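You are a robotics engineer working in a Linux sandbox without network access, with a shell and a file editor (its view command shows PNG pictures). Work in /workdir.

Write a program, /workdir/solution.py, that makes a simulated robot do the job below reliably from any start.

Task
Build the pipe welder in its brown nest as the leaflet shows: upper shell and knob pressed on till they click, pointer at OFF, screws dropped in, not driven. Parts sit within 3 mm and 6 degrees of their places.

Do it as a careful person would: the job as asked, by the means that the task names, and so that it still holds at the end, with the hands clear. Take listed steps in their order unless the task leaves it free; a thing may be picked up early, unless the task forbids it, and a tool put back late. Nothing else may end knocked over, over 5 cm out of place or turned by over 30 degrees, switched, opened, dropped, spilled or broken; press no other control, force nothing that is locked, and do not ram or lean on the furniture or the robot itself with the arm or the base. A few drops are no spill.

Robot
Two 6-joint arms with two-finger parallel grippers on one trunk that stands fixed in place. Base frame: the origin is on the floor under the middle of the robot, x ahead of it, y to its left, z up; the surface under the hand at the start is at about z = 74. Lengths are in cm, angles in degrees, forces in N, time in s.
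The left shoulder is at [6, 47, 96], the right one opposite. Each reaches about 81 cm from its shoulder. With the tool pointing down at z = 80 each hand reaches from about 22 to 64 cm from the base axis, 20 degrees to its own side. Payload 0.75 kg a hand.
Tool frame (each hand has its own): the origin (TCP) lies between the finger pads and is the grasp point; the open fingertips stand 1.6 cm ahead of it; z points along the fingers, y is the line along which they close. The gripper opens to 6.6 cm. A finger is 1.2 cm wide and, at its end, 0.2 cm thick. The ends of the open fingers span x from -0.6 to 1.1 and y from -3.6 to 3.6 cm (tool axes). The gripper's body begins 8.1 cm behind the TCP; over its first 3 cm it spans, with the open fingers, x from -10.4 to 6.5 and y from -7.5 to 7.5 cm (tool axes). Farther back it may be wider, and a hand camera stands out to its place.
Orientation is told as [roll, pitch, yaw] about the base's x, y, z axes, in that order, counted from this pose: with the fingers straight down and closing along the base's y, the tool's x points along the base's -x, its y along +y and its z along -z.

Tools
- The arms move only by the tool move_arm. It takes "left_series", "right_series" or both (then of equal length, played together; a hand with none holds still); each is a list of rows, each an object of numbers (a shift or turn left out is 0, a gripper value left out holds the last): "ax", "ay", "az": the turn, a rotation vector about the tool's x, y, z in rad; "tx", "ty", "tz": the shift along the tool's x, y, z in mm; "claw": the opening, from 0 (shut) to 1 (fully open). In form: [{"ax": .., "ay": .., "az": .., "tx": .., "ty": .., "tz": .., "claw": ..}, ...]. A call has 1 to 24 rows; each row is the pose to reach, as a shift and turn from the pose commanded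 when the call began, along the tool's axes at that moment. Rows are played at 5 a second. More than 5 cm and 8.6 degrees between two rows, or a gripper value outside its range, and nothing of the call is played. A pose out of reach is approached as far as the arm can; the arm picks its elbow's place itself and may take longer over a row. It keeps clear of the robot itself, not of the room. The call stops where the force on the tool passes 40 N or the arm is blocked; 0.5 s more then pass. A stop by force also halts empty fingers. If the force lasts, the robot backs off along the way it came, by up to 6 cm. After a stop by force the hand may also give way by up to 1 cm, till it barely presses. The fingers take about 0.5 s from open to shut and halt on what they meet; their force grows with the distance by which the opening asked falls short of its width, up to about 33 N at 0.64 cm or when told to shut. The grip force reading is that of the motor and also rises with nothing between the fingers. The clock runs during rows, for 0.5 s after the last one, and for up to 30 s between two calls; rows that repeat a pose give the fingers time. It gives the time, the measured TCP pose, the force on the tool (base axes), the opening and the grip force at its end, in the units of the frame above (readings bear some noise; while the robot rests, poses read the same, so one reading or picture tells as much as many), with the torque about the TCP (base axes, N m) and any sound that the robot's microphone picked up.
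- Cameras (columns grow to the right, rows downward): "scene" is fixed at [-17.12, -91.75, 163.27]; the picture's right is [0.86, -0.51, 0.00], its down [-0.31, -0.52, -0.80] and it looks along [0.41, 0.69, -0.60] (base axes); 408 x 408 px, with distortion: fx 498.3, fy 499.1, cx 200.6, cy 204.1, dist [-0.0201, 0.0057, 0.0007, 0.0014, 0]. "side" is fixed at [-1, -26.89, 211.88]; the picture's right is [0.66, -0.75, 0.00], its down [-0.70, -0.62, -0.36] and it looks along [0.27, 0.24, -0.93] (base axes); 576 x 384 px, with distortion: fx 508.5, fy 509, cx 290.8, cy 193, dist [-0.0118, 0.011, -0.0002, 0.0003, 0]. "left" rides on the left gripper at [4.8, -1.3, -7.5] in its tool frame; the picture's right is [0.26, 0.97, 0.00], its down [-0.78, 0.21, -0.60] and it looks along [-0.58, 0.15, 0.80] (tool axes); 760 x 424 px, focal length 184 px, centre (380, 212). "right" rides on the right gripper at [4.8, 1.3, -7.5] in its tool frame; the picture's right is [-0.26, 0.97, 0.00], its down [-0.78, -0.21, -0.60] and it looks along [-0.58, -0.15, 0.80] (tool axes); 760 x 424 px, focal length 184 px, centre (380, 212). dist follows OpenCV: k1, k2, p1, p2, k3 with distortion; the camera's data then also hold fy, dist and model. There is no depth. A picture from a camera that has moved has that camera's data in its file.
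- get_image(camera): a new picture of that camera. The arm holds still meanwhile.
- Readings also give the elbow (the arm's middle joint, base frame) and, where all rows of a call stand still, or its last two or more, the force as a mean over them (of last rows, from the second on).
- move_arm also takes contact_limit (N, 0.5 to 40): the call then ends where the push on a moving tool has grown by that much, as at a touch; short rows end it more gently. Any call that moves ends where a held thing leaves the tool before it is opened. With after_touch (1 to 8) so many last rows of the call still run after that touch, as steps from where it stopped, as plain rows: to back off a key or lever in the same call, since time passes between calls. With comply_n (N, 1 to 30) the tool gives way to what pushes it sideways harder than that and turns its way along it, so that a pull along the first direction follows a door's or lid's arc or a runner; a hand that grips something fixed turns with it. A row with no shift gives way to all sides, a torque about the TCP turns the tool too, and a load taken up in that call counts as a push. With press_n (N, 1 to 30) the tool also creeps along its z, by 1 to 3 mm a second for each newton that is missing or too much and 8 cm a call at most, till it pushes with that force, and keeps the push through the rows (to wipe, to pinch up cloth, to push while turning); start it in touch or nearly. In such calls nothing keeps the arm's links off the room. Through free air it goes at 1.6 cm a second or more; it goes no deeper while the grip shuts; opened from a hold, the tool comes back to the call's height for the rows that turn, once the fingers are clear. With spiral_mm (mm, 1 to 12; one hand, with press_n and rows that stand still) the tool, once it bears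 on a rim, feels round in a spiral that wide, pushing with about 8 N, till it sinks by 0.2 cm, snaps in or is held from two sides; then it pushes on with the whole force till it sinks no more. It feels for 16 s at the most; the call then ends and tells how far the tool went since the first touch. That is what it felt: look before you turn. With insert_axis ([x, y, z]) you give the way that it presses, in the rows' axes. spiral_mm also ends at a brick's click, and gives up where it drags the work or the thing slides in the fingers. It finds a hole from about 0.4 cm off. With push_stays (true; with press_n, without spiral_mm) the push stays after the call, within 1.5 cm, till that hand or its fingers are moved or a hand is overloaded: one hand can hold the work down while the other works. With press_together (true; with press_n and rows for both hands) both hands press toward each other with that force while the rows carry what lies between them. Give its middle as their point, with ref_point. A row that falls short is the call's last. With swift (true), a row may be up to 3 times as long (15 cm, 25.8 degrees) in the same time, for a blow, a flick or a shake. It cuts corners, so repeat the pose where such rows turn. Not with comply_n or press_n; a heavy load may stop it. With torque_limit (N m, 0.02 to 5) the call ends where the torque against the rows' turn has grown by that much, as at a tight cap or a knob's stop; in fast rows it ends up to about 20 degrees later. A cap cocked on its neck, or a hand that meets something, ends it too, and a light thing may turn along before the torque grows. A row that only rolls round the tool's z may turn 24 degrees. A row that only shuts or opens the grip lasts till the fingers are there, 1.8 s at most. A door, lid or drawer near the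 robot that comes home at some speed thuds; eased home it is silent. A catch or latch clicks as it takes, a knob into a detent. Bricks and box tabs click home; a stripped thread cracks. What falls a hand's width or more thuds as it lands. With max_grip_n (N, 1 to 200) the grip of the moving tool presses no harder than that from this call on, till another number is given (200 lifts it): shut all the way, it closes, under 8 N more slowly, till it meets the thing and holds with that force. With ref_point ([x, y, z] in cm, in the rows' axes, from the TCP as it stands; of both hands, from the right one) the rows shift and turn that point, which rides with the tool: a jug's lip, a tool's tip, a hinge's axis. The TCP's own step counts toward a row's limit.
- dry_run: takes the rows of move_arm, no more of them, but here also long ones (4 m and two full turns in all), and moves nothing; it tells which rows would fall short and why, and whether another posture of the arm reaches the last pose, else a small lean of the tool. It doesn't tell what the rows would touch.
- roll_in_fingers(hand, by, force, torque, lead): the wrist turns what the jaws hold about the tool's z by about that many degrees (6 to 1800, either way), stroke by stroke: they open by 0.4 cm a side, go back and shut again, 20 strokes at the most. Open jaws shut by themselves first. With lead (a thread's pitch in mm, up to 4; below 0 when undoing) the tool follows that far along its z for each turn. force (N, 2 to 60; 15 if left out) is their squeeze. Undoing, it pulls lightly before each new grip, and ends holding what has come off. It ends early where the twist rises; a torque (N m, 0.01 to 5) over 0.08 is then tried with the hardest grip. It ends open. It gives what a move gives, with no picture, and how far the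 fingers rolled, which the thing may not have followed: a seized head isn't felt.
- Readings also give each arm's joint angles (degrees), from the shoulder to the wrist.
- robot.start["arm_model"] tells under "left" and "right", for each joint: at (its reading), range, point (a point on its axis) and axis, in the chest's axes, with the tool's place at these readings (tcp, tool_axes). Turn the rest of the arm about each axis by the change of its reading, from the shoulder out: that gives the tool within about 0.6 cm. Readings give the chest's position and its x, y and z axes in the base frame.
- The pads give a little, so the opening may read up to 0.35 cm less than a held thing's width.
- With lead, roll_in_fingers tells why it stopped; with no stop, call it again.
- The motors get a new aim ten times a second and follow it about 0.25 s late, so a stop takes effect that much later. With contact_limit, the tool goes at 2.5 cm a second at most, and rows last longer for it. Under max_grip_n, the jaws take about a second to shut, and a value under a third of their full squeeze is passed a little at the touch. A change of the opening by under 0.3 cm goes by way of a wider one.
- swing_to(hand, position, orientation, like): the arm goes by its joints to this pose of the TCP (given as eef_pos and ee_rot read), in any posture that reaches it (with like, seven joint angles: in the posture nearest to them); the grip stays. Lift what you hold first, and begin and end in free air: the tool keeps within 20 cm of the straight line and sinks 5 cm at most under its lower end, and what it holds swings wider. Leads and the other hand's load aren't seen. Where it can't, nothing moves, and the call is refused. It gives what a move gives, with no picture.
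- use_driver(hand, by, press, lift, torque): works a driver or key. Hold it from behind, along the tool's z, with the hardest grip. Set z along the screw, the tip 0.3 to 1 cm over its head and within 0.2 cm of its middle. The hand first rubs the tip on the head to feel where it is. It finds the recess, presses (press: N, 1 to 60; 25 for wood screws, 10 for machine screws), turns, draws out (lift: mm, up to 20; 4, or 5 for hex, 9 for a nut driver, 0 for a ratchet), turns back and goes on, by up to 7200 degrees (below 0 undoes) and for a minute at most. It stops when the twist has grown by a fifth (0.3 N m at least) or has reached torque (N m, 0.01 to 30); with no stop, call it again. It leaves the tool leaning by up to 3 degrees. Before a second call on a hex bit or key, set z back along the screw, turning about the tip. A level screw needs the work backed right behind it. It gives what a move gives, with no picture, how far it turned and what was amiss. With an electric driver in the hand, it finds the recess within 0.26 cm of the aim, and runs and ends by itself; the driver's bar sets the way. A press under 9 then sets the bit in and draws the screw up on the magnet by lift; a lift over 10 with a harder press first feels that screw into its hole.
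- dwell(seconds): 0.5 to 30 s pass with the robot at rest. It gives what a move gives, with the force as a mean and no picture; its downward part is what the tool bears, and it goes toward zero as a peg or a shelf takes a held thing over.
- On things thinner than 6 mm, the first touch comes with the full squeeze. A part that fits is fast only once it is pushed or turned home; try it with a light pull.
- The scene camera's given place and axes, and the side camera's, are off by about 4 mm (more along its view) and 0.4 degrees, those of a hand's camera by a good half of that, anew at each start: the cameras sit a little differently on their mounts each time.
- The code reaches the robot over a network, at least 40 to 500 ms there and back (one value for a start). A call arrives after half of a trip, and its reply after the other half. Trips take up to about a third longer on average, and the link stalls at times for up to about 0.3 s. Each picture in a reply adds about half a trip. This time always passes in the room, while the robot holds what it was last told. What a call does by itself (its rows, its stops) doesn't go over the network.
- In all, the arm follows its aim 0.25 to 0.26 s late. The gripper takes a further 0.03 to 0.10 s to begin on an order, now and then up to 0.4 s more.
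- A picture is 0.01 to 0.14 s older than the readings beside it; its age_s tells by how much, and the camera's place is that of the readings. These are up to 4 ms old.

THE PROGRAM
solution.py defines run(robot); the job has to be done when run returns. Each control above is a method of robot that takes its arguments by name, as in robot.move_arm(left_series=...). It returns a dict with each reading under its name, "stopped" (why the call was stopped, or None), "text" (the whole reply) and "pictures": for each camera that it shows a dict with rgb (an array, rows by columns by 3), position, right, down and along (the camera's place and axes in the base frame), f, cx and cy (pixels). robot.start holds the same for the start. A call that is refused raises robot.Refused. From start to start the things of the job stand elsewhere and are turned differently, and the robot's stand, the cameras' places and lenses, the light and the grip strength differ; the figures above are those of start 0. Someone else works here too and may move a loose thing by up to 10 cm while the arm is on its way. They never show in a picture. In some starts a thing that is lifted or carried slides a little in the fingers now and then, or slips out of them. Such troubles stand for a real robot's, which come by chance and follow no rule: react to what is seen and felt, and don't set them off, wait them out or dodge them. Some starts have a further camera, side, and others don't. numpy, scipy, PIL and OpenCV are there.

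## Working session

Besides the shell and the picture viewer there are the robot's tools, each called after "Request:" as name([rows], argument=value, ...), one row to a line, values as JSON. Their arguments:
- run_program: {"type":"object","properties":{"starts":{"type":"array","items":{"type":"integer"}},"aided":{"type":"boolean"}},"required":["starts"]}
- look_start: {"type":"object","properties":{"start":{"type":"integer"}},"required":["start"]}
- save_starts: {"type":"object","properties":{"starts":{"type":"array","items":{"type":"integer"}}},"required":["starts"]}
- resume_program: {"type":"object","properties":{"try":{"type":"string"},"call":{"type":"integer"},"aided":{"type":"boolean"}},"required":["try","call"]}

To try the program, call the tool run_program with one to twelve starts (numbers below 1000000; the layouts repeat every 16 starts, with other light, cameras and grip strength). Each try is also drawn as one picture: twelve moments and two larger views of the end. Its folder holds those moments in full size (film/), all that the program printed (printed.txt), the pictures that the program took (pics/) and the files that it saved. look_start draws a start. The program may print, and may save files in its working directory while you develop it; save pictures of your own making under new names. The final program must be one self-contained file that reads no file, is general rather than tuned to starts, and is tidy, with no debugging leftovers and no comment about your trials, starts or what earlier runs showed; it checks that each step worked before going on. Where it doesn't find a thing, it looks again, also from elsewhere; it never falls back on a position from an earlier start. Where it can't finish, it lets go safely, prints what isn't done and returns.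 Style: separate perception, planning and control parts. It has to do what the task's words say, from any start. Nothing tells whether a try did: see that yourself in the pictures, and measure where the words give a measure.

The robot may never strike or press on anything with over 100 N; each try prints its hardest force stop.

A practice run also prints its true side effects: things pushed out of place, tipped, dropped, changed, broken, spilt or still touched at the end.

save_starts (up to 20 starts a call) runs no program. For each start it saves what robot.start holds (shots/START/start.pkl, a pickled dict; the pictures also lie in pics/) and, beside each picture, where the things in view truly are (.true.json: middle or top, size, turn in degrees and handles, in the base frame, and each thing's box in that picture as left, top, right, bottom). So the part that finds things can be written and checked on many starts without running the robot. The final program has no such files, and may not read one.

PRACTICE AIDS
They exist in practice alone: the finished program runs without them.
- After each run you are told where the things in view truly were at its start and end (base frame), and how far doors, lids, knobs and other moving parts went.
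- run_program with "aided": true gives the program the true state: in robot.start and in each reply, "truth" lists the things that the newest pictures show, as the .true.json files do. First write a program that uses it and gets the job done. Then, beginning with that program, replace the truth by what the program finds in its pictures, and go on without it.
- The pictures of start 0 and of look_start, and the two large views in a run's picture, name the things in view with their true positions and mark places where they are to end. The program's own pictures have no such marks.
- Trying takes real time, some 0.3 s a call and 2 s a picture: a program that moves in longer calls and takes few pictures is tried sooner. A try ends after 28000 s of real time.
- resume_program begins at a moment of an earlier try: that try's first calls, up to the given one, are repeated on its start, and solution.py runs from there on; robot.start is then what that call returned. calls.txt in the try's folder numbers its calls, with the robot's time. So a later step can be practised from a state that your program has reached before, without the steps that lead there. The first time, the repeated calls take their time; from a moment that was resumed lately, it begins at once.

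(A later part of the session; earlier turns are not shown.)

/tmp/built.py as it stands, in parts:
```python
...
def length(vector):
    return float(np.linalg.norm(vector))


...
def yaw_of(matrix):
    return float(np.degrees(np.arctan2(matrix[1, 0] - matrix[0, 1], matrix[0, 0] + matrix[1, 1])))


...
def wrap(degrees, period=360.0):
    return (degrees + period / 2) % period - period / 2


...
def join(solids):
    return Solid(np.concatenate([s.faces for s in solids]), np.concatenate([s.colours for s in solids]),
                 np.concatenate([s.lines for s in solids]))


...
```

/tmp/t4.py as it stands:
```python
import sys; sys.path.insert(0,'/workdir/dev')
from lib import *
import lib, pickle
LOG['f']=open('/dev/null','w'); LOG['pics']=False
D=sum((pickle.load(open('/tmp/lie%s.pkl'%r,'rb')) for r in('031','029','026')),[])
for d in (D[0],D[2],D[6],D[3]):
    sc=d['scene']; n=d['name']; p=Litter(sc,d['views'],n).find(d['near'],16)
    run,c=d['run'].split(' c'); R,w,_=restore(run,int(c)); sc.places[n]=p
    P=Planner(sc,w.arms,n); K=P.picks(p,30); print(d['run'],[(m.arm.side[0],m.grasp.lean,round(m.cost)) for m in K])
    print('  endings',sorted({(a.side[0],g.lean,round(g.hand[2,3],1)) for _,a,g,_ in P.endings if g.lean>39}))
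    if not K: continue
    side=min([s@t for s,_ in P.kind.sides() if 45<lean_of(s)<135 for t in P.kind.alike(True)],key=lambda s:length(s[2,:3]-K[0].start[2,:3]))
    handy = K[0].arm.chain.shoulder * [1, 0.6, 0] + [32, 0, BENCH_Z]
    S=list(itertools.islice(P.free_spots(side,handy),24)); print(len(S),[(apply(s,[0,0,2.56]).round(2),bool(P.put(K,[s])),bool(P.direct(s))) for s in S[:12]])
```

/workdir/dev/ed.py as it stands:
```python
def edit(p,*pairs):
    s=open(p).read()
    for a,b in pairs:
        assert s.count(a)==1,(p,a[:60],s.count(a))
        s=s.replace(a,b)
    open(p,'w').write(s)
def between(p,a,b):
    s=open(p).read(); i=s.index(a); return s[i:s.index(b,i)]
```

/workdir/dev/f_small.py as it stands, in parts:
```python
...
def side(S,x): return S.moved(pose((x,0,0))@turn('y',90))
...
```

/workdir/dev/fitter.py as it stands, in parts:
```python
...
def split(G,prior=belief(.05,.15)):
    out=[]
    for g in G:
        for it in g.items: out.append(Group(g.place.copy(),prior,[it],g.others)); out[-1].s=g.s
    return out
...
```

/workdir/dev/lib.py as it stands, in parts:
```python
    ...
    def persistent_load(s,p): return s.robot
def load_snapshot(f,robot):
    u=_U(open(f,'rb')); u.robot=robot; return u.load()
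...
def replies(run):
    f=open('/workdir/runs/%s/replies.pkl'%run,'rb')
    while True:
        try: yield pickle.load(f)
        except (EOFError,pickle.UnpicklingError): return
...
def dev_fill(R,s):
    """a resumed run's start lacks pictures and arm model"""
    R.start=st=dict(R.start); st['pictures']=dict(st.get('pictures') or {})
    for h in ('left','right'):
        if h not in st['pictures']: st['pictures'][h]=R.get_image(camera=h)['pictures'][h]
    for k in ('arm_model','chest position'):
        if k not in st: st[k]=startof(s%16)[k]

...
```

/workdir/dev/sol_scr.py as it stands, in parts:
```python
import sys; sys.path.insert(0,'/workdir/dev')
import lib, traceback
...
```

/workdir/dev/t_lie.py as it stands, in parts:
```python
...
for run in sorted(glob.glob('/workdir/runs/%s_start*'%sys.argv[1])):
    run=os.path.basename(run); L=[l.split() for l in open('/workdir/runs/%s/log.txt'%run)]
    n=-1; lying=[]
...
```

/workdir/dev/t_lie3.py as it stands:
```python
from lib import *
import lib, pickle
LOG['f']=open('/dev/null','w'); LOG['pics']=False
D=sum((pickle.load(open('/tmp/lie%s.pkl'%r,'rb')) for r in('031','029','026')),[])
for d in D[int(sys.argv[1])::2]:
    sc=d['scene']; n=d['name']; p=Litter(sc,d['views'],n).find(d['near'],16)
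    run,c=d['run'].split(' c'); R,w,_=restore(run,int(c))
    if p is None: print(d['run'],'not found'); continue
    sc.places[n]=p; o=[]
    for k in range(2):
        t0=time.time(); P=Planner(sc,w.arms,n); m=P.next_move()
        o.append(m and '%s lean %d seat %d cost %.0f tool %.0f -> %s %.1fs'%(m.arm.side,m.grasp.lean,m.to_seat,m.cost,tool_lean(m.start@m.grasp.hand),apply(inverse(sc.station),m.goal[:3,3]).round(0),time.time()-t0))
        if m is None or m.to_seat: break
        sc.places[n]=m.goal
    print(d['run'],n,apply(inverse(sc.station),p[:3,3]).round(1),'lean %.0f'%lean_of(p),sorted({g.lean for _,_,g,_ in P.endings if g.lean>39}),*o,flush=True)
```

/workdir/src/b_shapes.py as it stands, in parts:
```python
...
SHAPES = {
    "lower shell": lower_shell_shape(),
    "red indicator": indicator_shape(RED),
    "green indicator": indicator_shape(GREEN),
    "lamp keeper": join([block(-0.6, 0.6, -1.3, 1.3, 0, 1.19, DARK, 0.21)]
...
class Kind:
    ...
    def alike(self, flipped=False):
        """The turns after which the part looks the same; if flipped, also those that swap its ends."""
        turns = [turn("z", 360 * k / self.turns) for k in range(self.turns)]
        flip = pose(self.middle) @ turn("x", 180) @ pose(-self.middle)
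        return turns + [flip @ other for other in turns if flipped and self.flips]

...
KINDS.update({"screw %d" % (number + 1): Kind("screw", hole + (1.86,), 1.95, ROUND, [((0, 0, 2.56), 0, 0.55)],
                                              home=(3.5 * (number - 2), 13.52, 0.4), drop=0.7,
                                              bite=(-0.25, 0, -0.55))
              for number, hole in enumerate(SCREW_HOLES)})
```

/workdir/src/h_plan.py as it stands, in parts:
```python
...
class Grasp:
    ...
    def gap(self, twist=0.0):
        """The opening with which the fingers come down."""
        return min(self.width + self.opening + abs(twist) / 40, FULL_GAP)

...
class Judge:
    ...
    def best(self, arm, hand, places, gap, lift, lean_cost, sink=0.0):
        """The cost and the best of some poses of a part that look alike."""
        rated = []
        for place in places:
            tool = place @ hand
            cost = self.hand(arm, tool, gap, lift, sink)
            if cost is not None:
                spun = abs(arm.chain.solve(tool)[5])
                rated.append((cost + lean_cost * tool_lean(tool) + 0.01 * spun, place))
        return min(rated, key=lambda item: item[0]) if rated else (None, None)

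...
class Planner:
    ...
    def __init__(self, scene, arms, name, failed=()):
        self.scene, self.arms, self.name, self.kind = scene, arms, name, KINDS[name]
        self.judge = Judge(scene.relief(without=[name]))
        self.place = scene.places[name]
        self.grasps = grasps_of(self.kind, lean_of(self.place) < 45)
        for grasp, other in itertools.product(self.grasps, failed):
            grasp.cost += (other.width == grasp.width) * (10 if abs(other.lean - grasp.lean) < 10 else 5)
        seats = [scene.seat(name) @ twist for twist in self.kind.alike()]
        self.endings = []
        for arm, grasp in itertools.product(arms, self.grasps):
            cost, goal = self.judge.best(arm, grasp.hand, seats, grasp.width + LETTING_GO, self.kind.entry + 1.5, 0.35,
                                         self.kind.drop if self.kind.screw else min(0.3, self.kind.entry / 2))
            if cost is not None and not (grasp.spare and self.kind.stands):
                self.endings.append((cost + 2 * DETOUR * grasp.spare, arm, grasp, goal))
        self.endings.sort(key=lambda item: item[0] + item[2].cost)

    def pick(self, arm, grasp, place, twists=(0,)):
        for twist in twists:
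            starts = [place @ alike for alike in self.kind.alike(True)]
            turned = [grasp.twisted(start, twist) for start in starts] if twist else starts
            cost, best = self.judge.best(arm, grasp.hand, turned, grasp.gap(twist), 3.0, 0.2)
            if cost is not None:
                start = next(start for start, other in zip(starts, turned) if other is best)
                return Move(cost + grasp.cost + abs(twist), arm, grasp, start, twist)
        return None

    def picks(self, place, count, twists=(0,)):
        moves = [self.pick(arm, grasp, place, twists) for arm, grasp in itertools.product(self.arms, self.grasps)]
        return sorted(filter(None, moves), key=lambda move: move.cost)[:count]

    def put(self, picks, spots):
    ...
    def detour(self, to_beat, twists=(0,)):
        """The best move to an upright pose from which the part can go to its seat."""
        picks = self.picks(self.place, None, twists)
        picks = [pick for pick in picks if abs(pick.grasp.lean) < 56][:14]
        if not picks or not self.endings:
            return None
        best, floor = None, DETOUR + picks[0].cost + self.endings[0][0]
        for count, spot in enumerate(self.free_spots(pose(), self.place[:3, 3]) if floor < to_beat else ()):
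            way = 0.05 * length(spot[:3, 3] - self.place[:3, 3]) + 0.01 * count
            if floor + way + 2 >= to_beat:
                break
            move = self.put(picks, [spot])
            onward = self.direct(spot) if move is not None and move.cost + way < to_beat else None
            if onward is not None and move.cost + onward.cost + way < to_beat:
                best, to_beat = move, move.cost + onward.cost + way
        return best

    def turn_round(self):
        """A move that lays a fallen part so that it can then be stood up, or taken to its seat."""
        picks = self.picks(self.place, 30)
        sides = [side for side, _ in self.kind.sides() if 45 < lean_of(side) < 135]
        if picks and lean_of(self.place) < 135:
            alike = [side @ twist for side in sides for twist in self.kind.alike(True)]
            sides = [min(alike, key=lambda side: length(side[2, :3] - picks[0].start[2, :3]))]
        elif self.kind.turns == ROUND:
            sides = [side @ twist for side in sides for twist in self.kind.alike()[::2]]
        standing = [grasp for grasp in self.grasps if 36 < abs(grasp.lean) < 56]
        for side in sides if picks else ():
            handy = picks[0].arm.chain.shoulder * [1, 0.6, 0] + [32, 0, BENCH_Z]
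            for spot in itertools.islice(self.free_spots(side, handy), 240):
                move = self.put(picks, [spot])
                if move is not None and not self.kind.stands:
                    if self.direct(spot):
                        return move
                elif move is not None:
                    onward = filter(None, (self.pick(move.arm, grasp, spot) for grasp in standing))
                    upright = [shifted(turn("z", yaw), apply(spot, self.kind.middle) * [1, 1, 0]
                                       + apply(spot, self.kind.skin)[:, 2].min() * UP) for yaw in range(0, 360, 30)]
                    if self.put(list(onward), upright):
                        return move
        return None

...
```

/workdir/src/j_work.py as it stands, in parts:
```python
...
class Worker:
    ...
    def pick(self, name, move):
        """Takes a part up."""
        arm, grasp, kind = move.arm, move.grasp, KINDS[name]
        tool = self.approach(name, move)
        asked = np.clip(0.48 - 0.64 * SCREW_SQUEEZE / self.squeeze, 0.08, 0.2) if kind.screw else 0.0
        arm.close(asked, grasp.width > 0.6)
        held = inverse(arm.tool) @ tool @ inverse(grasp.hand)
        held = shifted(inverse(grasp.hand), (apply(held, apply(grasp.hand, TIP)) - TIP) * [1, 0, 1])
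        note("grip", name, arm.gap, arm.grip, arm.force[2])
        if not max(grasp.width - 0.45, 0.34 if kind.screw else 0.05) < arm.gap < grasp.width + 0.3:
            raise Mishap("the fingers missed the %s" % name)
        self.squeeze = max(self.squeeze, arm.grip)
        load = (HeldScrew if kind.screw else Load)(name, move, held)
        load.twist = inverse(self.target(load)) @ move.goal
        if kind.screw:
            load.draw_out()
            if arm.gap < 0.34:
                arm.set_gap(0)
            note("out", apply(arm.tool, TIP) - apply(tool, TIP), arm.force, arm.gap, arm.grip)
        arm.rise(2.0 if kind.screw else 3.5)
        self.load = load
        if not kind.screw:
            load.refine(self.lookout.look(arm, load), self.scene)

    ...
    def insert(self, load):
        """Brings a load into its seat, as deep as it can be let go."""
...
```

```bash
cd /workdir; cat > /tmp/e7.py <<'EOF'
import sys; sys.path.insert(0,'/workdir/dev')
from ed import *
edit('/workdir/src/b_shapes.py',('''                                              home=(3.5 * (number - 2), 13.52, 0.4), drop=0.7,
                                              bite=(-0.25, 0, -0.55))
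''','''                                              [((0, 0, 1.1), 0, 0.3), ((0, 0, 0.5), 0, 0.3)],
                                              home=(3.5 * (number - 2), 13.52, 0.4), drop=0.7, bite=(-0.25, 0, -0.55))
'''))
edit('/workdir/src/h_plan.py',('''            if cost is not None and not (grasp.spare and self.kind.stands):
''','''            if cost is not None:
'''),('''        for arm, grasp in itertools.product(arms, self.grasps):
            cost, goal = self.judge.best(''','''        fitting = [grasp for grasp in self.grasps if not (grasp.spare and (self.kind.stands or self.kind.screw))]
        for arm, grasp in itertools.product(arms, fitting):
            cost, goal = self.judge.best('''))
edit('/workdir/src/j_work.py',('max(grasp.width - 0.45, 0.34 if kind.screw else 0.05) < arm.gap','max(grasp.width - 0.45, 0.62 * grasp.width if kind.screw else 0.05) < arm.gap'))
EOF
python /tmp/e7.py; cd dev; (python t_lie3.py 0 > /tmp/o1 2>&1 & python t_lie3.py 1 > /tmp/o2 2>&1; wait); cat /tmp/o1 /tmp/o2 | cut -c1-230; cat t_fake.py
```

```text
031_start46 c419 screw 3 [ 4.6 -9.   0.2] lean 87 [40, 46, 52] right lean 90 seat 0 cost 38 tool 3 -> [25. -3.  0.] 0.9s right lean 52 seat 1 cost 57 tool 38 -> [ 2. -5.  3.] 0.6s
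031_start48 c394 screw 2 [-0.2  4.2  1.2] lean 87 [40, 46, 52] None
029_start46 c1104 screw 4 [10.1 -4.3  1.2] lean 87 [40, 46, 52] right lean 46 seat 1 cost 49 tool 41 -> [ 5. -5.  3.] 0.5s
029_start47 c945 screw 4 [ 9.7 -5.   1.2] lean 87 [40, 46, 52] right lean 90 seat 0 cost 29 tool 3 -> [29. -7.  0.] 0.7s right lean 52 seat 1 cost 57 tool 38 -> [ 5. -5.  3.] 0.4s
029_start55 c790 screw 4 [10.3 -5.7  1.2] lean 87 [40, 46, 52] right lean 90 seat 0 cost 28 tool 3 -> [29. -7.  0.] 0.7s right lean 52 seat 1 cost 57 tool 38 -> [ 5. -5.  3.] 0.5s
026_start32 c884 screw 3 [ 3.5 -7.9  0.2] lean 87 [40, 46, 52] right lean 46 seat 1 cost 49 tool 41 -> [ 2. -5.  3.] 0.5s
026_start33 c688 screw 1 [-2.6 -2.8  1.2] lean 87 [40, 46, 52] None
031_start47 c424 screw 2 [2.9 0.1 5. ] lean 87 [40, 46, 52] right lean 40 seat 1 cost 43 tool 47 -> [3. 0. 3.] 0.4s
029_start44 c1179 screw 4 [ 3.8 -9.6 -0. ] lean 64 [40, 46, 52] right lean 70 seat 0 cost 35 tool 6 -> [20. -8.  0.] 1.2s right lean 52 seat 1 cost 57 tool 38 -> [ 5. -5.  3.] 0.8s
029_start46 c1299 screw 5 [10.1 -4.2  1.2] lean 87 [40, 46, 52] right lean 46 seat 1 cost 49 tool 41 -> [14.  3.  3.] 0.3s
029_start52 c1197 screw 3 [-3.  -2.8  1.2] lean 87 [40, 46, 52] None
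029_start55 c965 screw 5 [13.2 -3.3  1.2] lean 87 [40, 46, 52] right lean 90 seat 0 cost 54 tool 3 -> [29. -7.  0.] 0.5s right lean 52 seat 1 cost 57 tool 38 -> [13.  3.  3.] 0.3s
026_start32 c1134 screw 4 [10.  -4.7  1.2] lean 87 [40, 46, 52] right lean 90 seat 0 cost 38 tool 3 -> [29. -5.  0.] 0.7s right lean 52 seat 1 cost 57 tool 38 -> [ 5. -5.  3.] 0.4s
026_start33 c898 screw 4 [-2.6 -2.7  1.2] lean 87 [40, 46, 52] None
from lib import *
import lib
LOG['f']=sys.stdout; LOG['pics']=False
R,w,name=restore('026_start42',int(sys.argv[1]))
pic=R.start
def send(arm,aims,gap=None,**o):
    arm.aim=aims[-1]; j=arm.chain.solve(shifted(arm.aim,-arm.trim)); sag,fr=arm._slack(j); arm.joints=j+sag-arm.heading*fr
    if gap is not None: arm.gap=max(gap,.45); arm.grip=12*(gap<.4)
    arm.force=np.array([0,0,2.])
    if w.load is not None and w.load.tries<5 and w.load.height()<1.9: arm.force[2]=5
Arm._send=send
def look(arm):
    p=dict(pic['pictures'][arm.side]); c=arm.chain.forward(arm.joints)@inverse(tool_of(pic,arm.side))@View(p).camera
    p.update(position=c[:3,3],right=c[:3,0],down=c[:3,1],along=c[:3,2]); return p,arm.camera.view(p,arm.gap)
Arm.look=look
o=HeldScrew.landing
def landing(L):
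    r=o(L); print('   aim',(r-L.goal)[:3,3],'tool lean %.1f'%tool_lean(L.tool_at(0)),'tip err',(L.tool_at(0)@L.held)[:3,3]-L.goal[:3,3]); return r
HeldScrew.landing=landing
lib.ATTEMPTS=1
print(w.install(name))
```

```bash
cd /workdir/dev; sed -i 's/for d in (D\[0\],D\[2\],D\[6\],D\[3\])/for d in (D[7],D[12])/; s/    print(.  endings.*/    print(apply(inverse(sc.station),apply(p,[[0,0,0],[0,0,2.56]])))/' /tmp/t4.py; python /tmp/t4.py | cut -c1-600; cd /workdir/dev; sed -i 's/shifted(arm.aim,-arm.trim)/arm.aim/' t_fake.py; sed -i 's/^def load_snapshot(f,robot):/def load_snapshot(f,robot):\n    Arm.droop=0.0; Grasp.opening=0.9/' lib.py; python t_fake.py 562 2>&1 | tail -40
```

```text
029_start52 c1197 []
[[-3.009 -2.764  1.152]
 [-1.296 -0.866  1.28 ]]
026_start33 c688 []
[[-2.594 -2.756  1.152]
 [-0.38  -4.034  1.28 ]]
0 c562 look left 0.06 570 [0.0 0.0 0.0|0.0 0.0 0.0] 
0 c562 measure upper shell 0.03 258 [0.4 0.2 0.2|0.0 0.0 -0.0] 
   aim [ 0.361 -0.275  0.   ] tool lean 24.0 tip err [0. 0. 0.]
0 c562 TRY screw 1 IN [3.89 -3.04] (3.0 3.9 -5.1 F2) 
0 c562 look left 0.08 583 [0.0 0.0 0.0|0.0 0.0 0.0] 
0 c562 hole [-0.02 -0.03] 0.10 0.45 (3.0 3.9 -5.1 F2) 
0 c562 look left 0.07 495 [0.0 0.0 0.0|0.0 0.0 0.0] 
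0 c562 rod 0.45 [0.00 -0.04] 0.10 3.72 
0 c562 look left 0.06 573 [0.0 0.0 0.0|0.0 0.0 0.0] 
0 c562 measure upper shell 0.03 254 [0.4 0.2 0.2|0.0 0.0 -0.0] 
   aim [-0.319  0.318  0.   ] tool lean 24.0 tip err [ 0.  0. -0.]
0 c562 TRY screw 1 IN [-2.90 2.90] (-2.9 -2.9 -5.1 F2) 
0 c562 look left 0.09 495 [0.0 0.0 0.0|0.0 0.0 0.0] 
0 c562 hole [-0.05 -0.06] 0.08 0.45 (-2.9 -2.9 -5.1 F2) 
0 c562 look left 0.07 497 [0.0 0.0 0.0|0.0 0.0 0.0] 
0 c562 rod 0.45 [0.00 -0.04] 0.10 3.74 
0 c562 look left 0.06 573 [0.0 0.0 0.0|0.0 0.0 0.0] 
0 c562 measure upper shell 0.03 255 [0.4 0.2 0.2|0.0 0.0 -0.0] 
   aim [0.063 0.149 0.   ] tool lean 24.0 tip err [0. 0. 0.]
0 c562 TRY screw 1 IN [0.92 1.20] (-1.2 0.9 -5.1 F2) 
0 c562 look left 0.08 561 [0.0 0.0 0.0|0.0 0.0 0.0] 
0 c562 hole [0.05 -0.04] 0.10 0.45 (-1.2 0.9 -5.1 F2) 
0 c562 look left 0.07 495 [0.0 0.0 0.0|0.0 0.0 0.0] 
0 c562 rod 0.45 [0.00 -0.04] 0.10 3.76 
0 c562 look left 0.06 572 [0.0 0.0 0.0|0.0 0.0 0.0] 
0 c562 measure upper shell 0.03 253 [0.4 0.2 0.2|0.0 0.0 -0.0] 
   aim [ 0.234 -0.403  0.   ] tool lean 24.0 tip err [ 0. -0.  0.]
0 c562 TRY screw 1 IN [2.62 -4.31] (4.3 2.6 -5.1 F2) 
0 c562 look left 0.07 580 [0.0 0.0 0.0|0.0 0.0 0.0] 
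0 c562 hole [-0.02 0.01] 0.07 0.45 (4.3 2.6 -5.1 F2) 
0 c562 look left 0.07 490 [0.0 0.0 0.0|0.0 0.0 0.0] 
0 c562 rod 0.45 [0.00 -0.04] 0.10 3.78 
0 c562 look left 0.06 573 [0.0 0.0 0.0|0.0 0.0 0.0] 
0 c562 measure upper shell 0.03 252 [0.4 0.2 0.2|0.0 0.0 -0.0] 
   aim [-0.255 -0.     0.   ] tool lean 24.0 tip err [0. 0. 0.]
0 c562 TRY screw 1 IN [-2.26 -0.29] (0.3 -2.3 -5.1 F2) 
0 c562 look left 0.08 549 [0.0 0.0 0.0|0.0 0.0 0.0] 
0 c562 hole [0.00 -0.04] 0.01 0.45 (0.3 -2.3 -5.1 F2) 
0 c562 MISHAP the screw 1 doesn't go in 
False
```

```bash
cd /workdir; cat > /tmp/e8.py <<'EOF'
import sys; sys.path.insert(0,'/workdir/dev')
from ed import *
edit('/workdir/src/h_plan.py',
('def pick(self, arm, grasp, place, twists=(0,)):','def pick(self, arm, grasp, place, twists=(0,), sink=0.0):'),
('turned, grasp.gap(twist), 3.0, 0.2)','turned, grasp.gap(twist), 3.0, 0.2, sink)'),
('''    def picks(self, place, count, twists=(0,)):
        moves = [self.pick(arm, grasp, place, twists) for arm, grasp in itertools.product(self.arms, self.grasps)]
        return sorted(filter(None, moves), key=lambda move: move.cost)[:count]
''','''    def picks(self, twists=(0,), sink=0.0):
        """The ways to take the part up as it lies, the best first."""
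        moves = [self.pick(arm, grasp, self.place, twists, sink) for arm in self.arms for grasp in self.grasps]
        return sorted(filter(None, moves), key=lambda move: move.cost)
'''),
('''        picks = self.picks(self.place, None, twists)
        picks = [pick for pick in picks if abs(pick.grasp.lean) < 56][:14]
''','''        picks = [pick for pick in self.picks(twists) if abs(pick.grasp.lean) < 56][:14]
'''),
('picks = self.picks(self.place, 30)','picks = (self.picks() or self.picks(sink=0.2))[:30]'),
('''            alike = [side @ twist for side in sides for twist in self.kind.alike(True)]
            sides = [min(alike, key=lambda side: length(side[2, :3] - picks[0].start[2, :3]))]
''','''            alike = [side @ twist for side in sides for twist in self.kind.alike(True)]
            sides = [min(alike, key=lambda side: (side @ picks[0].grasp.hand)[2, 2])]
'''))
EOF
python /tmp/e8.py; grep -n "\.picks(" src/*.py; cd dev; (python t_lie3.py 0 > /tmp/o1 2>&1 & python t_lie3.py 1 > /tmp/o2 2>&1; wait); cat /tmp/o1 /tmp/o2 | cut -c1-230
```

```text
src/h_plan.py:235:        picks = [pick for pick in self.picks(twists) if abs(pick.grasp.lean) < 56][:14]
src/h_plan.py:251:        picks = (self.picks() or self.picks(sink=0.2))[:30]
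031_start46 c419 screw 3 [ 4.6 -9.   0.2] lean 87 [40, 46, 52] right lean 90 seat 0 cost 38 tool 3 -> [25. -3.  0.] 0.7s right lean 52 seat 1 cost 57 tool 38 -> [ 2. -5.  3.] 0.5s
031_start48 c394 screw 2 [-0.2  4.2  1.2] lean 87 [40, 46, 52] left lean 90 seat 0 cost 47 tool 15 -> [-27.  -6.   0.] 0.8s left lean 52 seat 1 cost 57 tool 38 -> [3. 0. 3.] 0.3s
029_start46 c1104 screw 4 [10.1 -4.3  1.2] lean 87 [40, 46, 52] right lean 46 seat 1 cost 49 tool 41 -> [ 5. -5.  3.] 0.7s
029_start47 c945 screw 4 [ 9.7 -5.   1.2] lean 87 [40, 46, 52] right lean 90 seat 0 cost 29 tool 3 -> [29. -7.  0.] 1.3s right lean 52 seat 1 cost 57 tool 38 -> [ 5. -5.  3.] 0.6s
029_start55 c790 screw 4 [10.3 -5.7  1.2] lean 87 [40, 46, 52] right lean 90 seat 0 cost 28 tool 3 -> [29. -7.  0.] 0.9s right lean 52 seat 1 cost 57 tool 38 -> [ 5. -5.  3.] 0.5s
026_start32 c884 screw 3 [ 3.5 -7.9  0.2] lean 87 [40, 46, 52] right lean 46 seat 1 cost 49 tool 41 -> [ 2. -5.  3.] 0.8s
026_start33 c688 screw 1 [-2.6 -2.8  1.2] lean 87 [40, 46, 52] left lean 90 seat 0 cost 31 tool 3 -> [-33.  -2.   0.] 1.0s left lean 52 seat 1 cost 57 tool 38 -> [3. 5. 3.] 0.4s
031_start47 c424 screw 2 [2.9 0.1 5. ] lean 87 [40, 46, 52] right lean 40 seat 1 cost 43 tool 47 -> [3. 0. 3.] 0.3s
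029_start44 c1179 screw 4 [ 3.8 -9.6 -0. ] lean 64 [40, 46, 52] right lean 70 seat 0 cost 35 tool 6 -> [20. -8.  0.] 0.6s right lean 52 seat 1 cost 57 tool 38 -> [ 5. -5.  3.] 0.4s
029_start46 c1299 screw 5 [10.1 -4.2  1.2] lean 87 [40, 46, 52] right lean 46 seat 1 cost 49 tool 41 -> [14.  3.  3.] 0.5s
029_start52 c1197 screw 3 [-3.  -2.8  1.2] lean 87 [40, 46, 52] left lean 90 seat 0 cost 62 tool 3 -> [-31.  -6.   0.] 1.0s left lean 52 seat 1 cost 57 tool 38 -> [ 2. -5.  3.] 1.5s
029_start55 c965 screw 5 [13.2 -3.3  1.2] lean 87 [40, 46, 52] right lean 90 seat 0 cost 54 tool 3 -> [29. -7.  0.] 1.0s right lean 52 seat 1 cost 57 tool 38 -> [13.  3.  3.] 0.4s
026_start32 c1134 screw 4 [10.  -4.7  1.2] lean 87 [40, 46, 52] right lean 90 seat 0 cost 38 tool 3 -> [29. -5.  0.] 1.0s right lean 52 seat 1 cost 57 tool 38 -> [ 5. -5.  3.] 0.6s
026_start33 c898 screw 4 [-2.6 -2.7  1.2] lean 87 [40, 46, 52] left lean 90 seat 0 cost 31 tool 3 -> [-33.  -2.   0.] 1.1s left lean 52 seat 1 cost 57 tool 38 -> [ 5. -5.  3.] 0.6s
```

```bash
cd /workdir; cat dev/summ.py; python dev/summ.py 029 | cut -c1-260; grep -h "TRUTH lamp" runs/029_start*/log.txt
```

```text
import sys,re,glob
for d in sorted(glob.glob('/workdir/runs/%s_start*'%sys.argv[1]),key=lambda d:int(d.split('start')[-1])):
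    o=[];cur='';t0=None
    for l in open(d+'/log.txt'):
        w=l.split()
        if len(w)<3: continue
        if w[2]=='ATTEMPT' and t0 is None: t0=int(w[0]); o.append('prep%d'%t0)
        if w[2]=='PLAN': cur+='P' if 'True' in l else 'D'
        if w[2]=='TRY': cur+='i' if ' IN ' in l else '.'
        if w[2]=='MISHAP': cur+='M'
        if w[2]=='CRASH': cur+='CRASH'
        if w[2]=='STOPPED': cur+='S'
        if w[2]=='SOUND': cur+='<%s>'%w[3]
        if w[2]=='STEP':
            o.append('%s:%s%s(%d)'%(w[3][:3] if w[3]!='screw' else 's',cur,'' if 'True' in l else '!!',int(w[0])-t0)); cur=''; t0=int(w[0]); cpu=w[-1]
    print(d.split('start')[-1],*o,'cpu',cpu)
44 prep78 low:DPi(126) red:Pi(29) gre:Pi(27) lam:Pi(52) mic:P.i(58) dia:Pi(53) sha:Pii(62) ter:PMDPi(115) blu:Pi(53) roc:Pi(50) mai:DDPi(144) hea:Pi(60) upp:PiPiPiP.iPi<snap>(453) poi:Piii<snap>(92) s:MMMMMMM!!(68) s:P.i(53) s:P.i(46) s:P.i.....i..iSMPM!!(290)
45 prep92 low:Pi(86) red:Pi(44) gre:Pi(39) lam:Pi(58) mic:P.i(74) dia:Pi(75) sha:DPi(114) ter:Pi(94) blu:DPi(105) roc:Pi(62) mai:Pi(56) hea:Pi(64) upp:Pi<snap>(71) poi:Pi<snap>(55) s:P.............i(223) s:Pii.........iiiMMMMMM!!(289) s:Pi.i..i.........iMiiii(
46 prep76 low:PMDPi(133) red:Pi(31) gre:Pi(31) lam:Pi(58) mic:P...i(69) dia:Pi(52) sha:Pi(40) ter:P.i(63) blu:Pi(58) roc:Pi(50) mai:Pi(47) hea:P..MPi(135) upp:PiPi<snap>(153) poi:Pi<snap>(39) s:P.i(48) s:P.i(48) s:P.iii(80) s:P...........i.iiiM.........i.MM!!(
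47 prep78 low:Pi(72) red:Pi(40) gre:Pi(34) lam:Pi(60) mic:Pi(38) dia:P.i.i..MPi(206) sha:Pi(49) ter:P.ii(71) blu:Pi(50) roc:Pi(53) mai:Pi(44) hea:P..MSMPi(148) upp:Pi<snap>(94) poi:Pi<snap>(41) s:Pi(42) s:PSMP.iMM(107) s:Pi.......i(132) s:P...iMMM!!(238) s:P..
48 prep84 low:Pi(83) red:Pi(47) gre:Pi(35) lam:PMPi(113) mic:P.....i(112) dia:Pi(53) sha:Pi(48) ter:Pi(58) blu:Piii(91) roc:Pi(59) mai:Pi(56) hea:P.i(86) upp:Pi<snap>(71) poi:Pi<snap>(50) s:P....i(93) s:PMMMSMMMM!!(82) s:P.....i(104) s:P.i(58) s:P............M
49 prep77 low:DPi(131) red:Pi(32) gre:Pi(31) lam:Pi(52) mic:Pi(42) dia:DP.i(102) sha:Pi(47) ter:P...i(88) blu:DDP.i(163) roc:Pi(51) mai:Pi(44) hea:P.MPi(112) upp:Pi<snap>(60) poi:Pi<snap>(45) s:Pi(42) s:Pi(36) s:P..i(63) s:P..i(53) s:Pi(34) cpu 110.32
50 prep82 low:Pi(88) red:Pi(38) gre:Pi(34) lam:Pi(50) mic:P.i(47) dia:P.i(75) sha:Pi(42) ter:Pi(47) blu:Pi(57) roc:Pi(53) mai:PMP.i(113) hea:Pi(56) upp:PiPi<snap>(178) poi:Pi<snap>(46) s:Pi(43) s:Pi(36) s:Pi(54) s:P..ii(79) s:P.i(56) cpu 96.55
51 prep83 low:PMPi(93) red:Pi(41) gre:Pi(31) lam:Pi(64) mic:P...i(90) dia:Pi(127) sha:Pi(53) ter:P....i(109) blu:Pi(58) roc:Pi(54) mai:Pi(56) hea:Pi(73) upp:P.i<snap>(65) poi:Pi<snap>(41) s:P.i(57) s:Pi(48) s:PSM!!(144) s:Pi(41) s:PSMPi(96) cpu 122.58
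52 prep79 low:DPi(125) red:Pi(35) gre:Pi(27) lam:P.i(72) mic:P................M...i(274) dia:Pi(52) sha:Pi(47) ter:Pi(57) blu:P.i(72) roc:DPi(93) mai:P..ii(104) hea:P...MDP..MPi(315) upp:PiP.i<snap>(186) poi:Pi<snap>(44) s:MMMMMMM!!(78) s:MMMMMP.......MM!!(177
53 prep83 low:DMDPi(150) red:Pi(30) gre:Pi(36) lam:P.i(72) mic:P.i(52) dia:Pi(53) sha:PMPi(75) ter:Pi(46) blu:P..i(87) roc:Pi(59) mai:Pi(58) hea:Pi(79) upp:Pi<snap>(92) poi:PMPi<snap>(82) s:MMMMMMM!!(77) s:MMMMMMM!!(81) s:P...iP.i.....i..iiiiMMMMM!!(355) cpu 1
54 prep77 low:Pi(75) red:Pi(35) gre:Pi(30) lam:Pi(47) mic:Pi(36) dia:P.i(73) sha:Pi(45) ter:Pi(43) blu:Pi(46) roc:Pi(45) mai:P......MPi(176) hea:Pi(59) upp:Pi<snap>(63) poi:Pi<snap>(37) s:P............iiiiMiii(278) s:P....i(80) s:P...i(73) s:Pii.......i.i(127)
55 prep87 low:Pi(81) red:Pi(37) gre:Pi(30) lam:P.i(70) mic:Pi(49) dia:Pi(59) sha:Pi(55) ter:P....i(111) blu:Pi(53) roc:Pi(56) mai:P.i(66) hea:Pi(55) upp:Pi<snap>(125) poi:Pi<snap>(52) s:Pi(47) s:P.i(60) s:P..i(61) s:P.....iiiMMM!!(306) s:P......MMM!!(275) cpu 
312 c178 TRUTH lamp keeper [-0.05 -0.05 0.02] yaw -1 tilt 0 
319 c161 TRUTH lamp keeper [0.11 -0.06 0.02] yaw -1 tilt 0 
329 c190 TRUTH lamp keeper [-0.06 -0.06 0.02] yaw -1 tilt 0 
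284 c161 TRUTH lamp keeper [0.02 -0.06 0.01] yaw -2 tilt 0 
362 c189 TRUTH lamp keeper [-0.05 -0.00 0.01] yaw -2 tilt 0 
323 c185 TRUTH lamp keeper [-0.08 0.03 0.02] yaw -1 tilt 0 
292 c162 TRUTH lamp keeper [-0.06 0.04 0.02] yaw 0 tilt 0 
312 c167 TRUTH lamp keeper [-0.01 0.01 0.02] yaw -1 tilt 0 
338 c194 TRUTH lamp keeper [-0.02 0.04 0.02] yaw -2 tilt 0 
371 c203 TRUTH lamp keeper [-0.06 -0.01 0.01] yaw -1 tilt 0 
264 c160 TRUTH lamp keeper [-0.00 0.00 0.02] yaw -2 tilt 0 
305 c163 TRUTH lamp keeper [0.04 -0.00 0.04] yaw -3 tilt 0 
```

```bash
cd /workdir/dev; cat > t_end.py <<'EOF'
"""true offsets of the seated parts after each step, relative to the true lower shell; prints changes"""
from lib import *
for run in sorted(glob.glob('/workdir/runs/%s_start*'%sys.argv[1])):
    run=os.path.basename(run); steps={int(l.split()[1][1:]):' '.join(l.split()[3:5]) for l in open('/workdir/runs/%s/log.txt'%run) if l.split()[2:3]==['STEP']}
    n=-1; T={}; last={}; o=[]; done=[]
    for k,kw,r in replies(run):
        if r is None: continue
        n+=1; t=r.get('truth'); t=t['things'] if isinstance(t,dict) else t or []
        T.update({x['name']:x for x in t})
        if n in steps:
            done.append(steps[n]); S=T['lower shell']
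            for name in sys.argv[2:]:
                if name in done:
                    y=round(wrap(T[name]['yaw']-S['yaw']-yaw_of(KINDS[name].seat),360/KINDS[name].turns))
                    if y!=last.get(name): o.append('%s:%s=%d'%(steps[n][:4],name[:3],y))
                    last[name]=y
    print(run,*o)
EOF
python t_end.py 029 "lamp keeper" "pointer knob" "blue capacitor" "terminal block" "dial thermostat" "rocker switch" "mains inlet"; ls ../runs/029_start54 | head -20; cat ../runs/029_start54/printed.txt | tail -5
```

```text
029_start44 lamp:lam=-1 mica:lam=-4 dial:dia=-1 shaf:dia=0 term:lam=-3 term:ter=0 blue:blu=0 rock:lam=-4 rock:roc=0 main:mai=0 uppe:mai=1 poin:lam=-5 poin:poi=173 poin:blu=-1 poin:ter=-1 poin:dia=-1 poin:roc=-1 poin:mai=0 scre:lam=-4 scre:poi=174 scre:blu=1 scre:ter=0 scre:dia=0 scre:roc=0 scre:lam=-5 scre:poi=1 scre:blu=0 scre:roc=-1 scre:mai=-1
029_start45 lamp:lam=-1 mica:lam=-4 dial:dia=0 term:lam=-3 term:ter=1 blue:blu=0 blue:ter=0 rock:lam=-2 rock:ter=1 rock:roc=0 main:dia=1 main:roc=1 main:mai=0 heat:lam=-3 heat:dia=0 heat:roc=0 uppe:lam=-2 uppe:dia=1 poin:poi=1 poin:dia=0 scre:poi=0 scre:poi=1 scre:lam=-3 scre:poi=0 scre:ter=0
029_start46 lamp:lam=-1 dial:lam=-3 dial:dia=1 shaf:dia=0 term:ter=1 blue:lam=-4 blue:blu=0 blue:ter=0 rock:lam=-3 rock:roc=1 main:mai=0 heat:lam=-4 heat:roc=0 poin:poi=67 scre:poi=0 scre:lam=-3 scre:poi=1 scre:lam=-4 scre:poi=0
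029_start47 lamp:lam=-2 mica:lam=-3 dial:dia=0 term:ter=0 blue:lam=-2 blue:blu=0 rock:lam=-1 rock:blu=1 rock:roc=0 main:lam=0 main:mai=2 heat:lam=-1 heat:blu=0 heat:mai=0 uppe:roc=-1 poin:poi=-1 scre:blu=-1 scre:ter=-1 scre:dia=-1 scre:roc=-2 scre:blu=0 scre:dia=0 scre:roc=-1
029_start48 lamp:lam=-2 dial:lam=0 dial:dia=0 term:lam=-3 term:ter=-1 blue:lam=-5 blue:blu=0 rock:ter=0 rock:roc=1 main:lam=-6 main:roc=-1 main:mai=0 heat:ter=-1 uppe:ter=0 uppe:dia=1 uppe:roc=0 uppe:mai=1 poin:poi=-175 poin:dia=0 scre:lam=-5 scre:blu=1 scre:poi=1 scre:lam=-6
029_start49 lamp:lam=-1 dial:lam=-7 dial:dia=0 term:lam=-2 term:ter=0 blue:lam=-3 blue:blu=0 rock:lam=-4 rock:roc=0 main:lam=-3 main:blu=1 main:ter=1 main:dia=1 main:roc=-3 main:mai=-1 heat:lam=-2 heat:mai=0 uppe:lam=-3 uppe:ter=0 uppe:dia=0 uppe:roc=0 poin:poi=80 scre:poi=0 scre:ter=1
029_start50 lamp:lam=0 dial:lam=-5 dial:dia=1 shaf:dia=0 term:ter=1 blue:blu=0 rock:lam=-1 rock:blu=2 rock:ter=0 rock:roc=-2 main:blu=0 main:roc=-1 main:mai=-1 heat:lam=0 heat:roc=0 heat:mai=0 uppe:lam=-1 poin:poi=-162 scre:lam=0 scre:poi=0 scre:lam=-1 scre:roc=-1 scre:mai=-1
029_start51 lamp:lam=0 mica:lam=-5 dial:lam=-7 dial:dia=0 term:lam=-3 term:ter=1 term:dia=1 blue:lam=-4 blue:blu=-1 blue:ter=0 blue:dia=0 rock:lam=-3 rock:blu=0 rock:roc=0 main:dia=1 main:mai=0 heat:lam=-4 heat:blu=-1 uppe:dia=0 poin:poi=-7 scre:blu=0 scre:poi=0 scre:mai=1
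029_start52 lamp:lam=-2 dial:dia=0 term:lam=2 term:ter=0 blue:blu=0 rock:lam=-3 rock:roc=-1 main:mai=0 heat:lam=-4 heat:dia=-1 heat:mai=-1 uppe:lam=-3 uppe:dia=0 uppe:roc=0 uppe:mai=0 poin:poi=-84 scre:poi=0
029_start53 lamp:lam=-1 dial:lam=-2 dial:dia=0 term:ter=0 blue:blu=0 rock:roc=1 main:dia=1 main:mai=1 heat:dia=0 uppe:roc=0 uppe:mai=0 poin:poi=0 scre:lam=-3 scre:roc=-1 scre:mai=1
029_start54 lamp:lam=-2 mica:lam=-1 dial:lam=-2 dial:dia=0 term:ter=0 blue:blu=0 blue:dia=-1 rock:lam=-5 rock:blu=1 rock:dia=0 rock:roc=-29 main:lam=-6 main:blu=0 main:roc=-90 main:mai=90 heat:lam=-5 heat:blu=1 uppe:lam=-6 uppe:blu=0 poin:poi=-70 scre:lam=-5 scre:poi=0 scre:lam=-6
029_start55 lamp:lam=-2 dial:lam=-3 dial:dia=0 term:lam=-5 term:ter=0 blue:blu=0 rock:blu=1 rock:roc=2 main:blu=0 main:roc=1 main:mai=0 heat:blu=1 heat:roc=2 uppe:roc=0 poin:poi=2 poin:roc=-1 scre:roc=0 scre:roc=-1 scre:poi=1 scre:blu=0
calls.txt
film
film.png
fits
log.txt
pics
printed.txt
replies.pkl
snaps
solution.py
bad []
```

```bash
cd /workdir/dev; cat > /tmp/t5.py <<'EOF'
import sys; sys.path.insert(0,'/workdir/dev')
from lib import *
for s in (48,54,49,51,44,53):
    run='029_start%d'%s; steps={int(l.split()[1][1:]):l.split()[3][:4] for l in open('/workdir/runs/%s/log.txt'%run) if l.split()[2:3]==['STEP']}
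    n=-1; o=[]; on=False; T={}; last=None
    for k,kw,r in replies(run):
        if r is None: continue
        n+=1; t=r.get('truth'); t=t['things'] if isinstance(t,dict) else t or []
        T.update({x['name']:x for x in t})
        if n in steps: on|=steps[n]=='lamp'; o+=['|'+steps[n]]*on
        if on and k=='get_image' and any(x['name']=='lamp keeper' for x in t):
            v='%d'%wrap(T['lamp keeper']['yaw']-T['lower shell']['yaw'],180)
            if v!=last: o.append(v)
            last=v
    print(s,*o); print('   ',{n:(T[n]['centre'],T[n]['tilt'],T[n]['yaw']) for n in('lamp keeper','red indicator','green indicator','lower shell')})
EOF
python /tmp/t5.py; grep -A12 "ATTEMPT lamp" ../runs/029_start48/log.txt | tail -14 | cut -c1-200
```

```text
48 |lamp -2 -1 -2 |mica |dial 0 |shaf |term -3 -6 -5 |blue |rock |main -6 -5 |heat -6 |uppe |poin -5 |scre |scre -6 -5 |scre |scre -6 -5 -6 |scre
    {'lamp keeper': ([47.0, -2.4, 76.5], 0, -97.0), 'red indicator': ([46.4, -2.4, 76.5], 0, -75.0), 'green indicator': ([47.7, -2.5, 76.5], 0, 60.0), 'lower shell': ([44.2, -6.3, 75.9], 0, -91.0)}
54 |lamp -2 -1 |mica -2 |dial |shaf |term |blue |rock -5 -6 |main |heat -5 -6 |uppe |poin -5 |scre |scre |scre -6 -5 |scre |scre -6
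    {'lamp keeper': ([42.0, -7.3, 76.5], 0, 84.0), 'red indicator': ([41.3, -7.3, 76.5], 0, -72.0), 'green indicator': ([42.7, -7.4, 76.5], 0, -99.0), 'lower shell': ([39.2, -11.2, 75.9], 0, -90.0)}
49 |lamp -1 |mica 0 |dial -7 |shaf -3 |term -2 -3 |blue |rock -4 |main -3 -2 -3 |heat -2 -3 |uppe |poin |scre |scre |scre |scre |scre
    {'lamp keeper': ([42.0, -7.3, 76.5], 0, -93.0), 'red indicator': ([41.4, -7.3, 76.5], 0, -67.0), 'green indicator': ([42.7, -7.4, 76.5], 0, -109.0), 'lower shell': ([39.2, -11.2, 75.9], 0, -90.0)}
51 |lamp 0 -4 -5 |mica |dial -7 |shaf -6 -5 -3 |term |blue -4 -3 |rock -4 |main -3 -4 |heat -3 -4 |uppe |poin |scre |scre |scre |scre |scre
    {'lamp keeper': ([42.0, 2.6, 76.5], 0, 86.0), 'red indicator': ([41.3, 2.7, 76.5], 0, -59.0), 'green indicator': ([42.7, 2.6, 76.5], 0, -142.0), 'lower shell': ([39.2, -1.2, 75.9], 0, -90.0)}
44 |lamp -1 0 -4 |mica |dial |shaf |term -3 |blue |rock -4 |main -5 |heat -4 -5 -4 -5 -4 -5 -4 -5 -4 -5 -4 -5 |uppe -4 -5 |poin |scre |scre -4 |scre -5 -4 -5 |scre -4 |scre -5
    {'lamp keeper': ([47.0, -12.4, 76.5], 0, -95.0), 'red indicator': ([46.3, -12.3, 76.5], 0, -65.0), 'green indicator': ([47.7, -12.4, 76.5], 0, -93.0), 'lower shell': ([44.2, -16.2, 75.9], 0, -90.0)}
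53 |lamp -1 |mica -2 |dial |shaf |term -3 |blue -2 -3 |rock -2 -3 |main -2 |heat |uppe |poin |scre |scre -3 |scre
    {'lamp keeper': ([47.0, -7.3, 76.5], 0, -93.0), 'red indicator': ([46.3, -7.3, 76.5], 0, -76.0), 'green indicator': ([47.7, -7.3, 76.5], 0, -102.0), 'lower shell': ([44.2, -11.2, 75.9], 0, -90.0)}
271 c140 MISHAP the lamp keeper isn't where it was 
271 c140 ATTEMPT lamp keeper 1 
279 c144 look right 0.64 548 [-0.0 -0.3 -0.1|-0.0 0.0 -0.0] 
284 c146 look right 0.61 381 [0.1 -0.1 0.2|0.0 -0.0 -0.0] 
289 c148 look right 0.65 532 [0.1 -0.0 -0.1|0.0 -0.0 -0.0] 
294 c150 look right 0.63 877 [-0.0 0.0 0.0|0.0 -0.0 0.0] 
294 c150 standing lamp keeper sc 0.1 q -0.73 sup 0.12 [0.1 -0.0 -0.1|-0.2 0.0 0.0] False #27
299 c152 look right 0.64 639 [-0.1 -0.0 -0.1|0.0 0.0 -0.0] 
301 c154 look right 0.70 647 [0.0 0.0 -0.1|0.0 0.0 0.0] 
304 c156 look right 0.56 703 [0.1 -0.0 -0.0|0.0 0.0 -0.0] 
306 c158 look right 0.75 585 [-0.0 -0.1 0.1|-0.0 -0.0 -0.0] 
308 c160 look right 0.64 636 [0.0 -0.1 0.0|-0.0 0.0 -0.0] 
308 c160 found lamp keeper sc 2.0 q 0.72 sup 0.54 [2.42 -16.92 0.60] yaw 154 lean 0 #28
308 c160 found rocker switch sc 1.9 q 0.67 sup 0.57 [20.42 -2.88 0.75] yaw -117 lean 0 #29
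```

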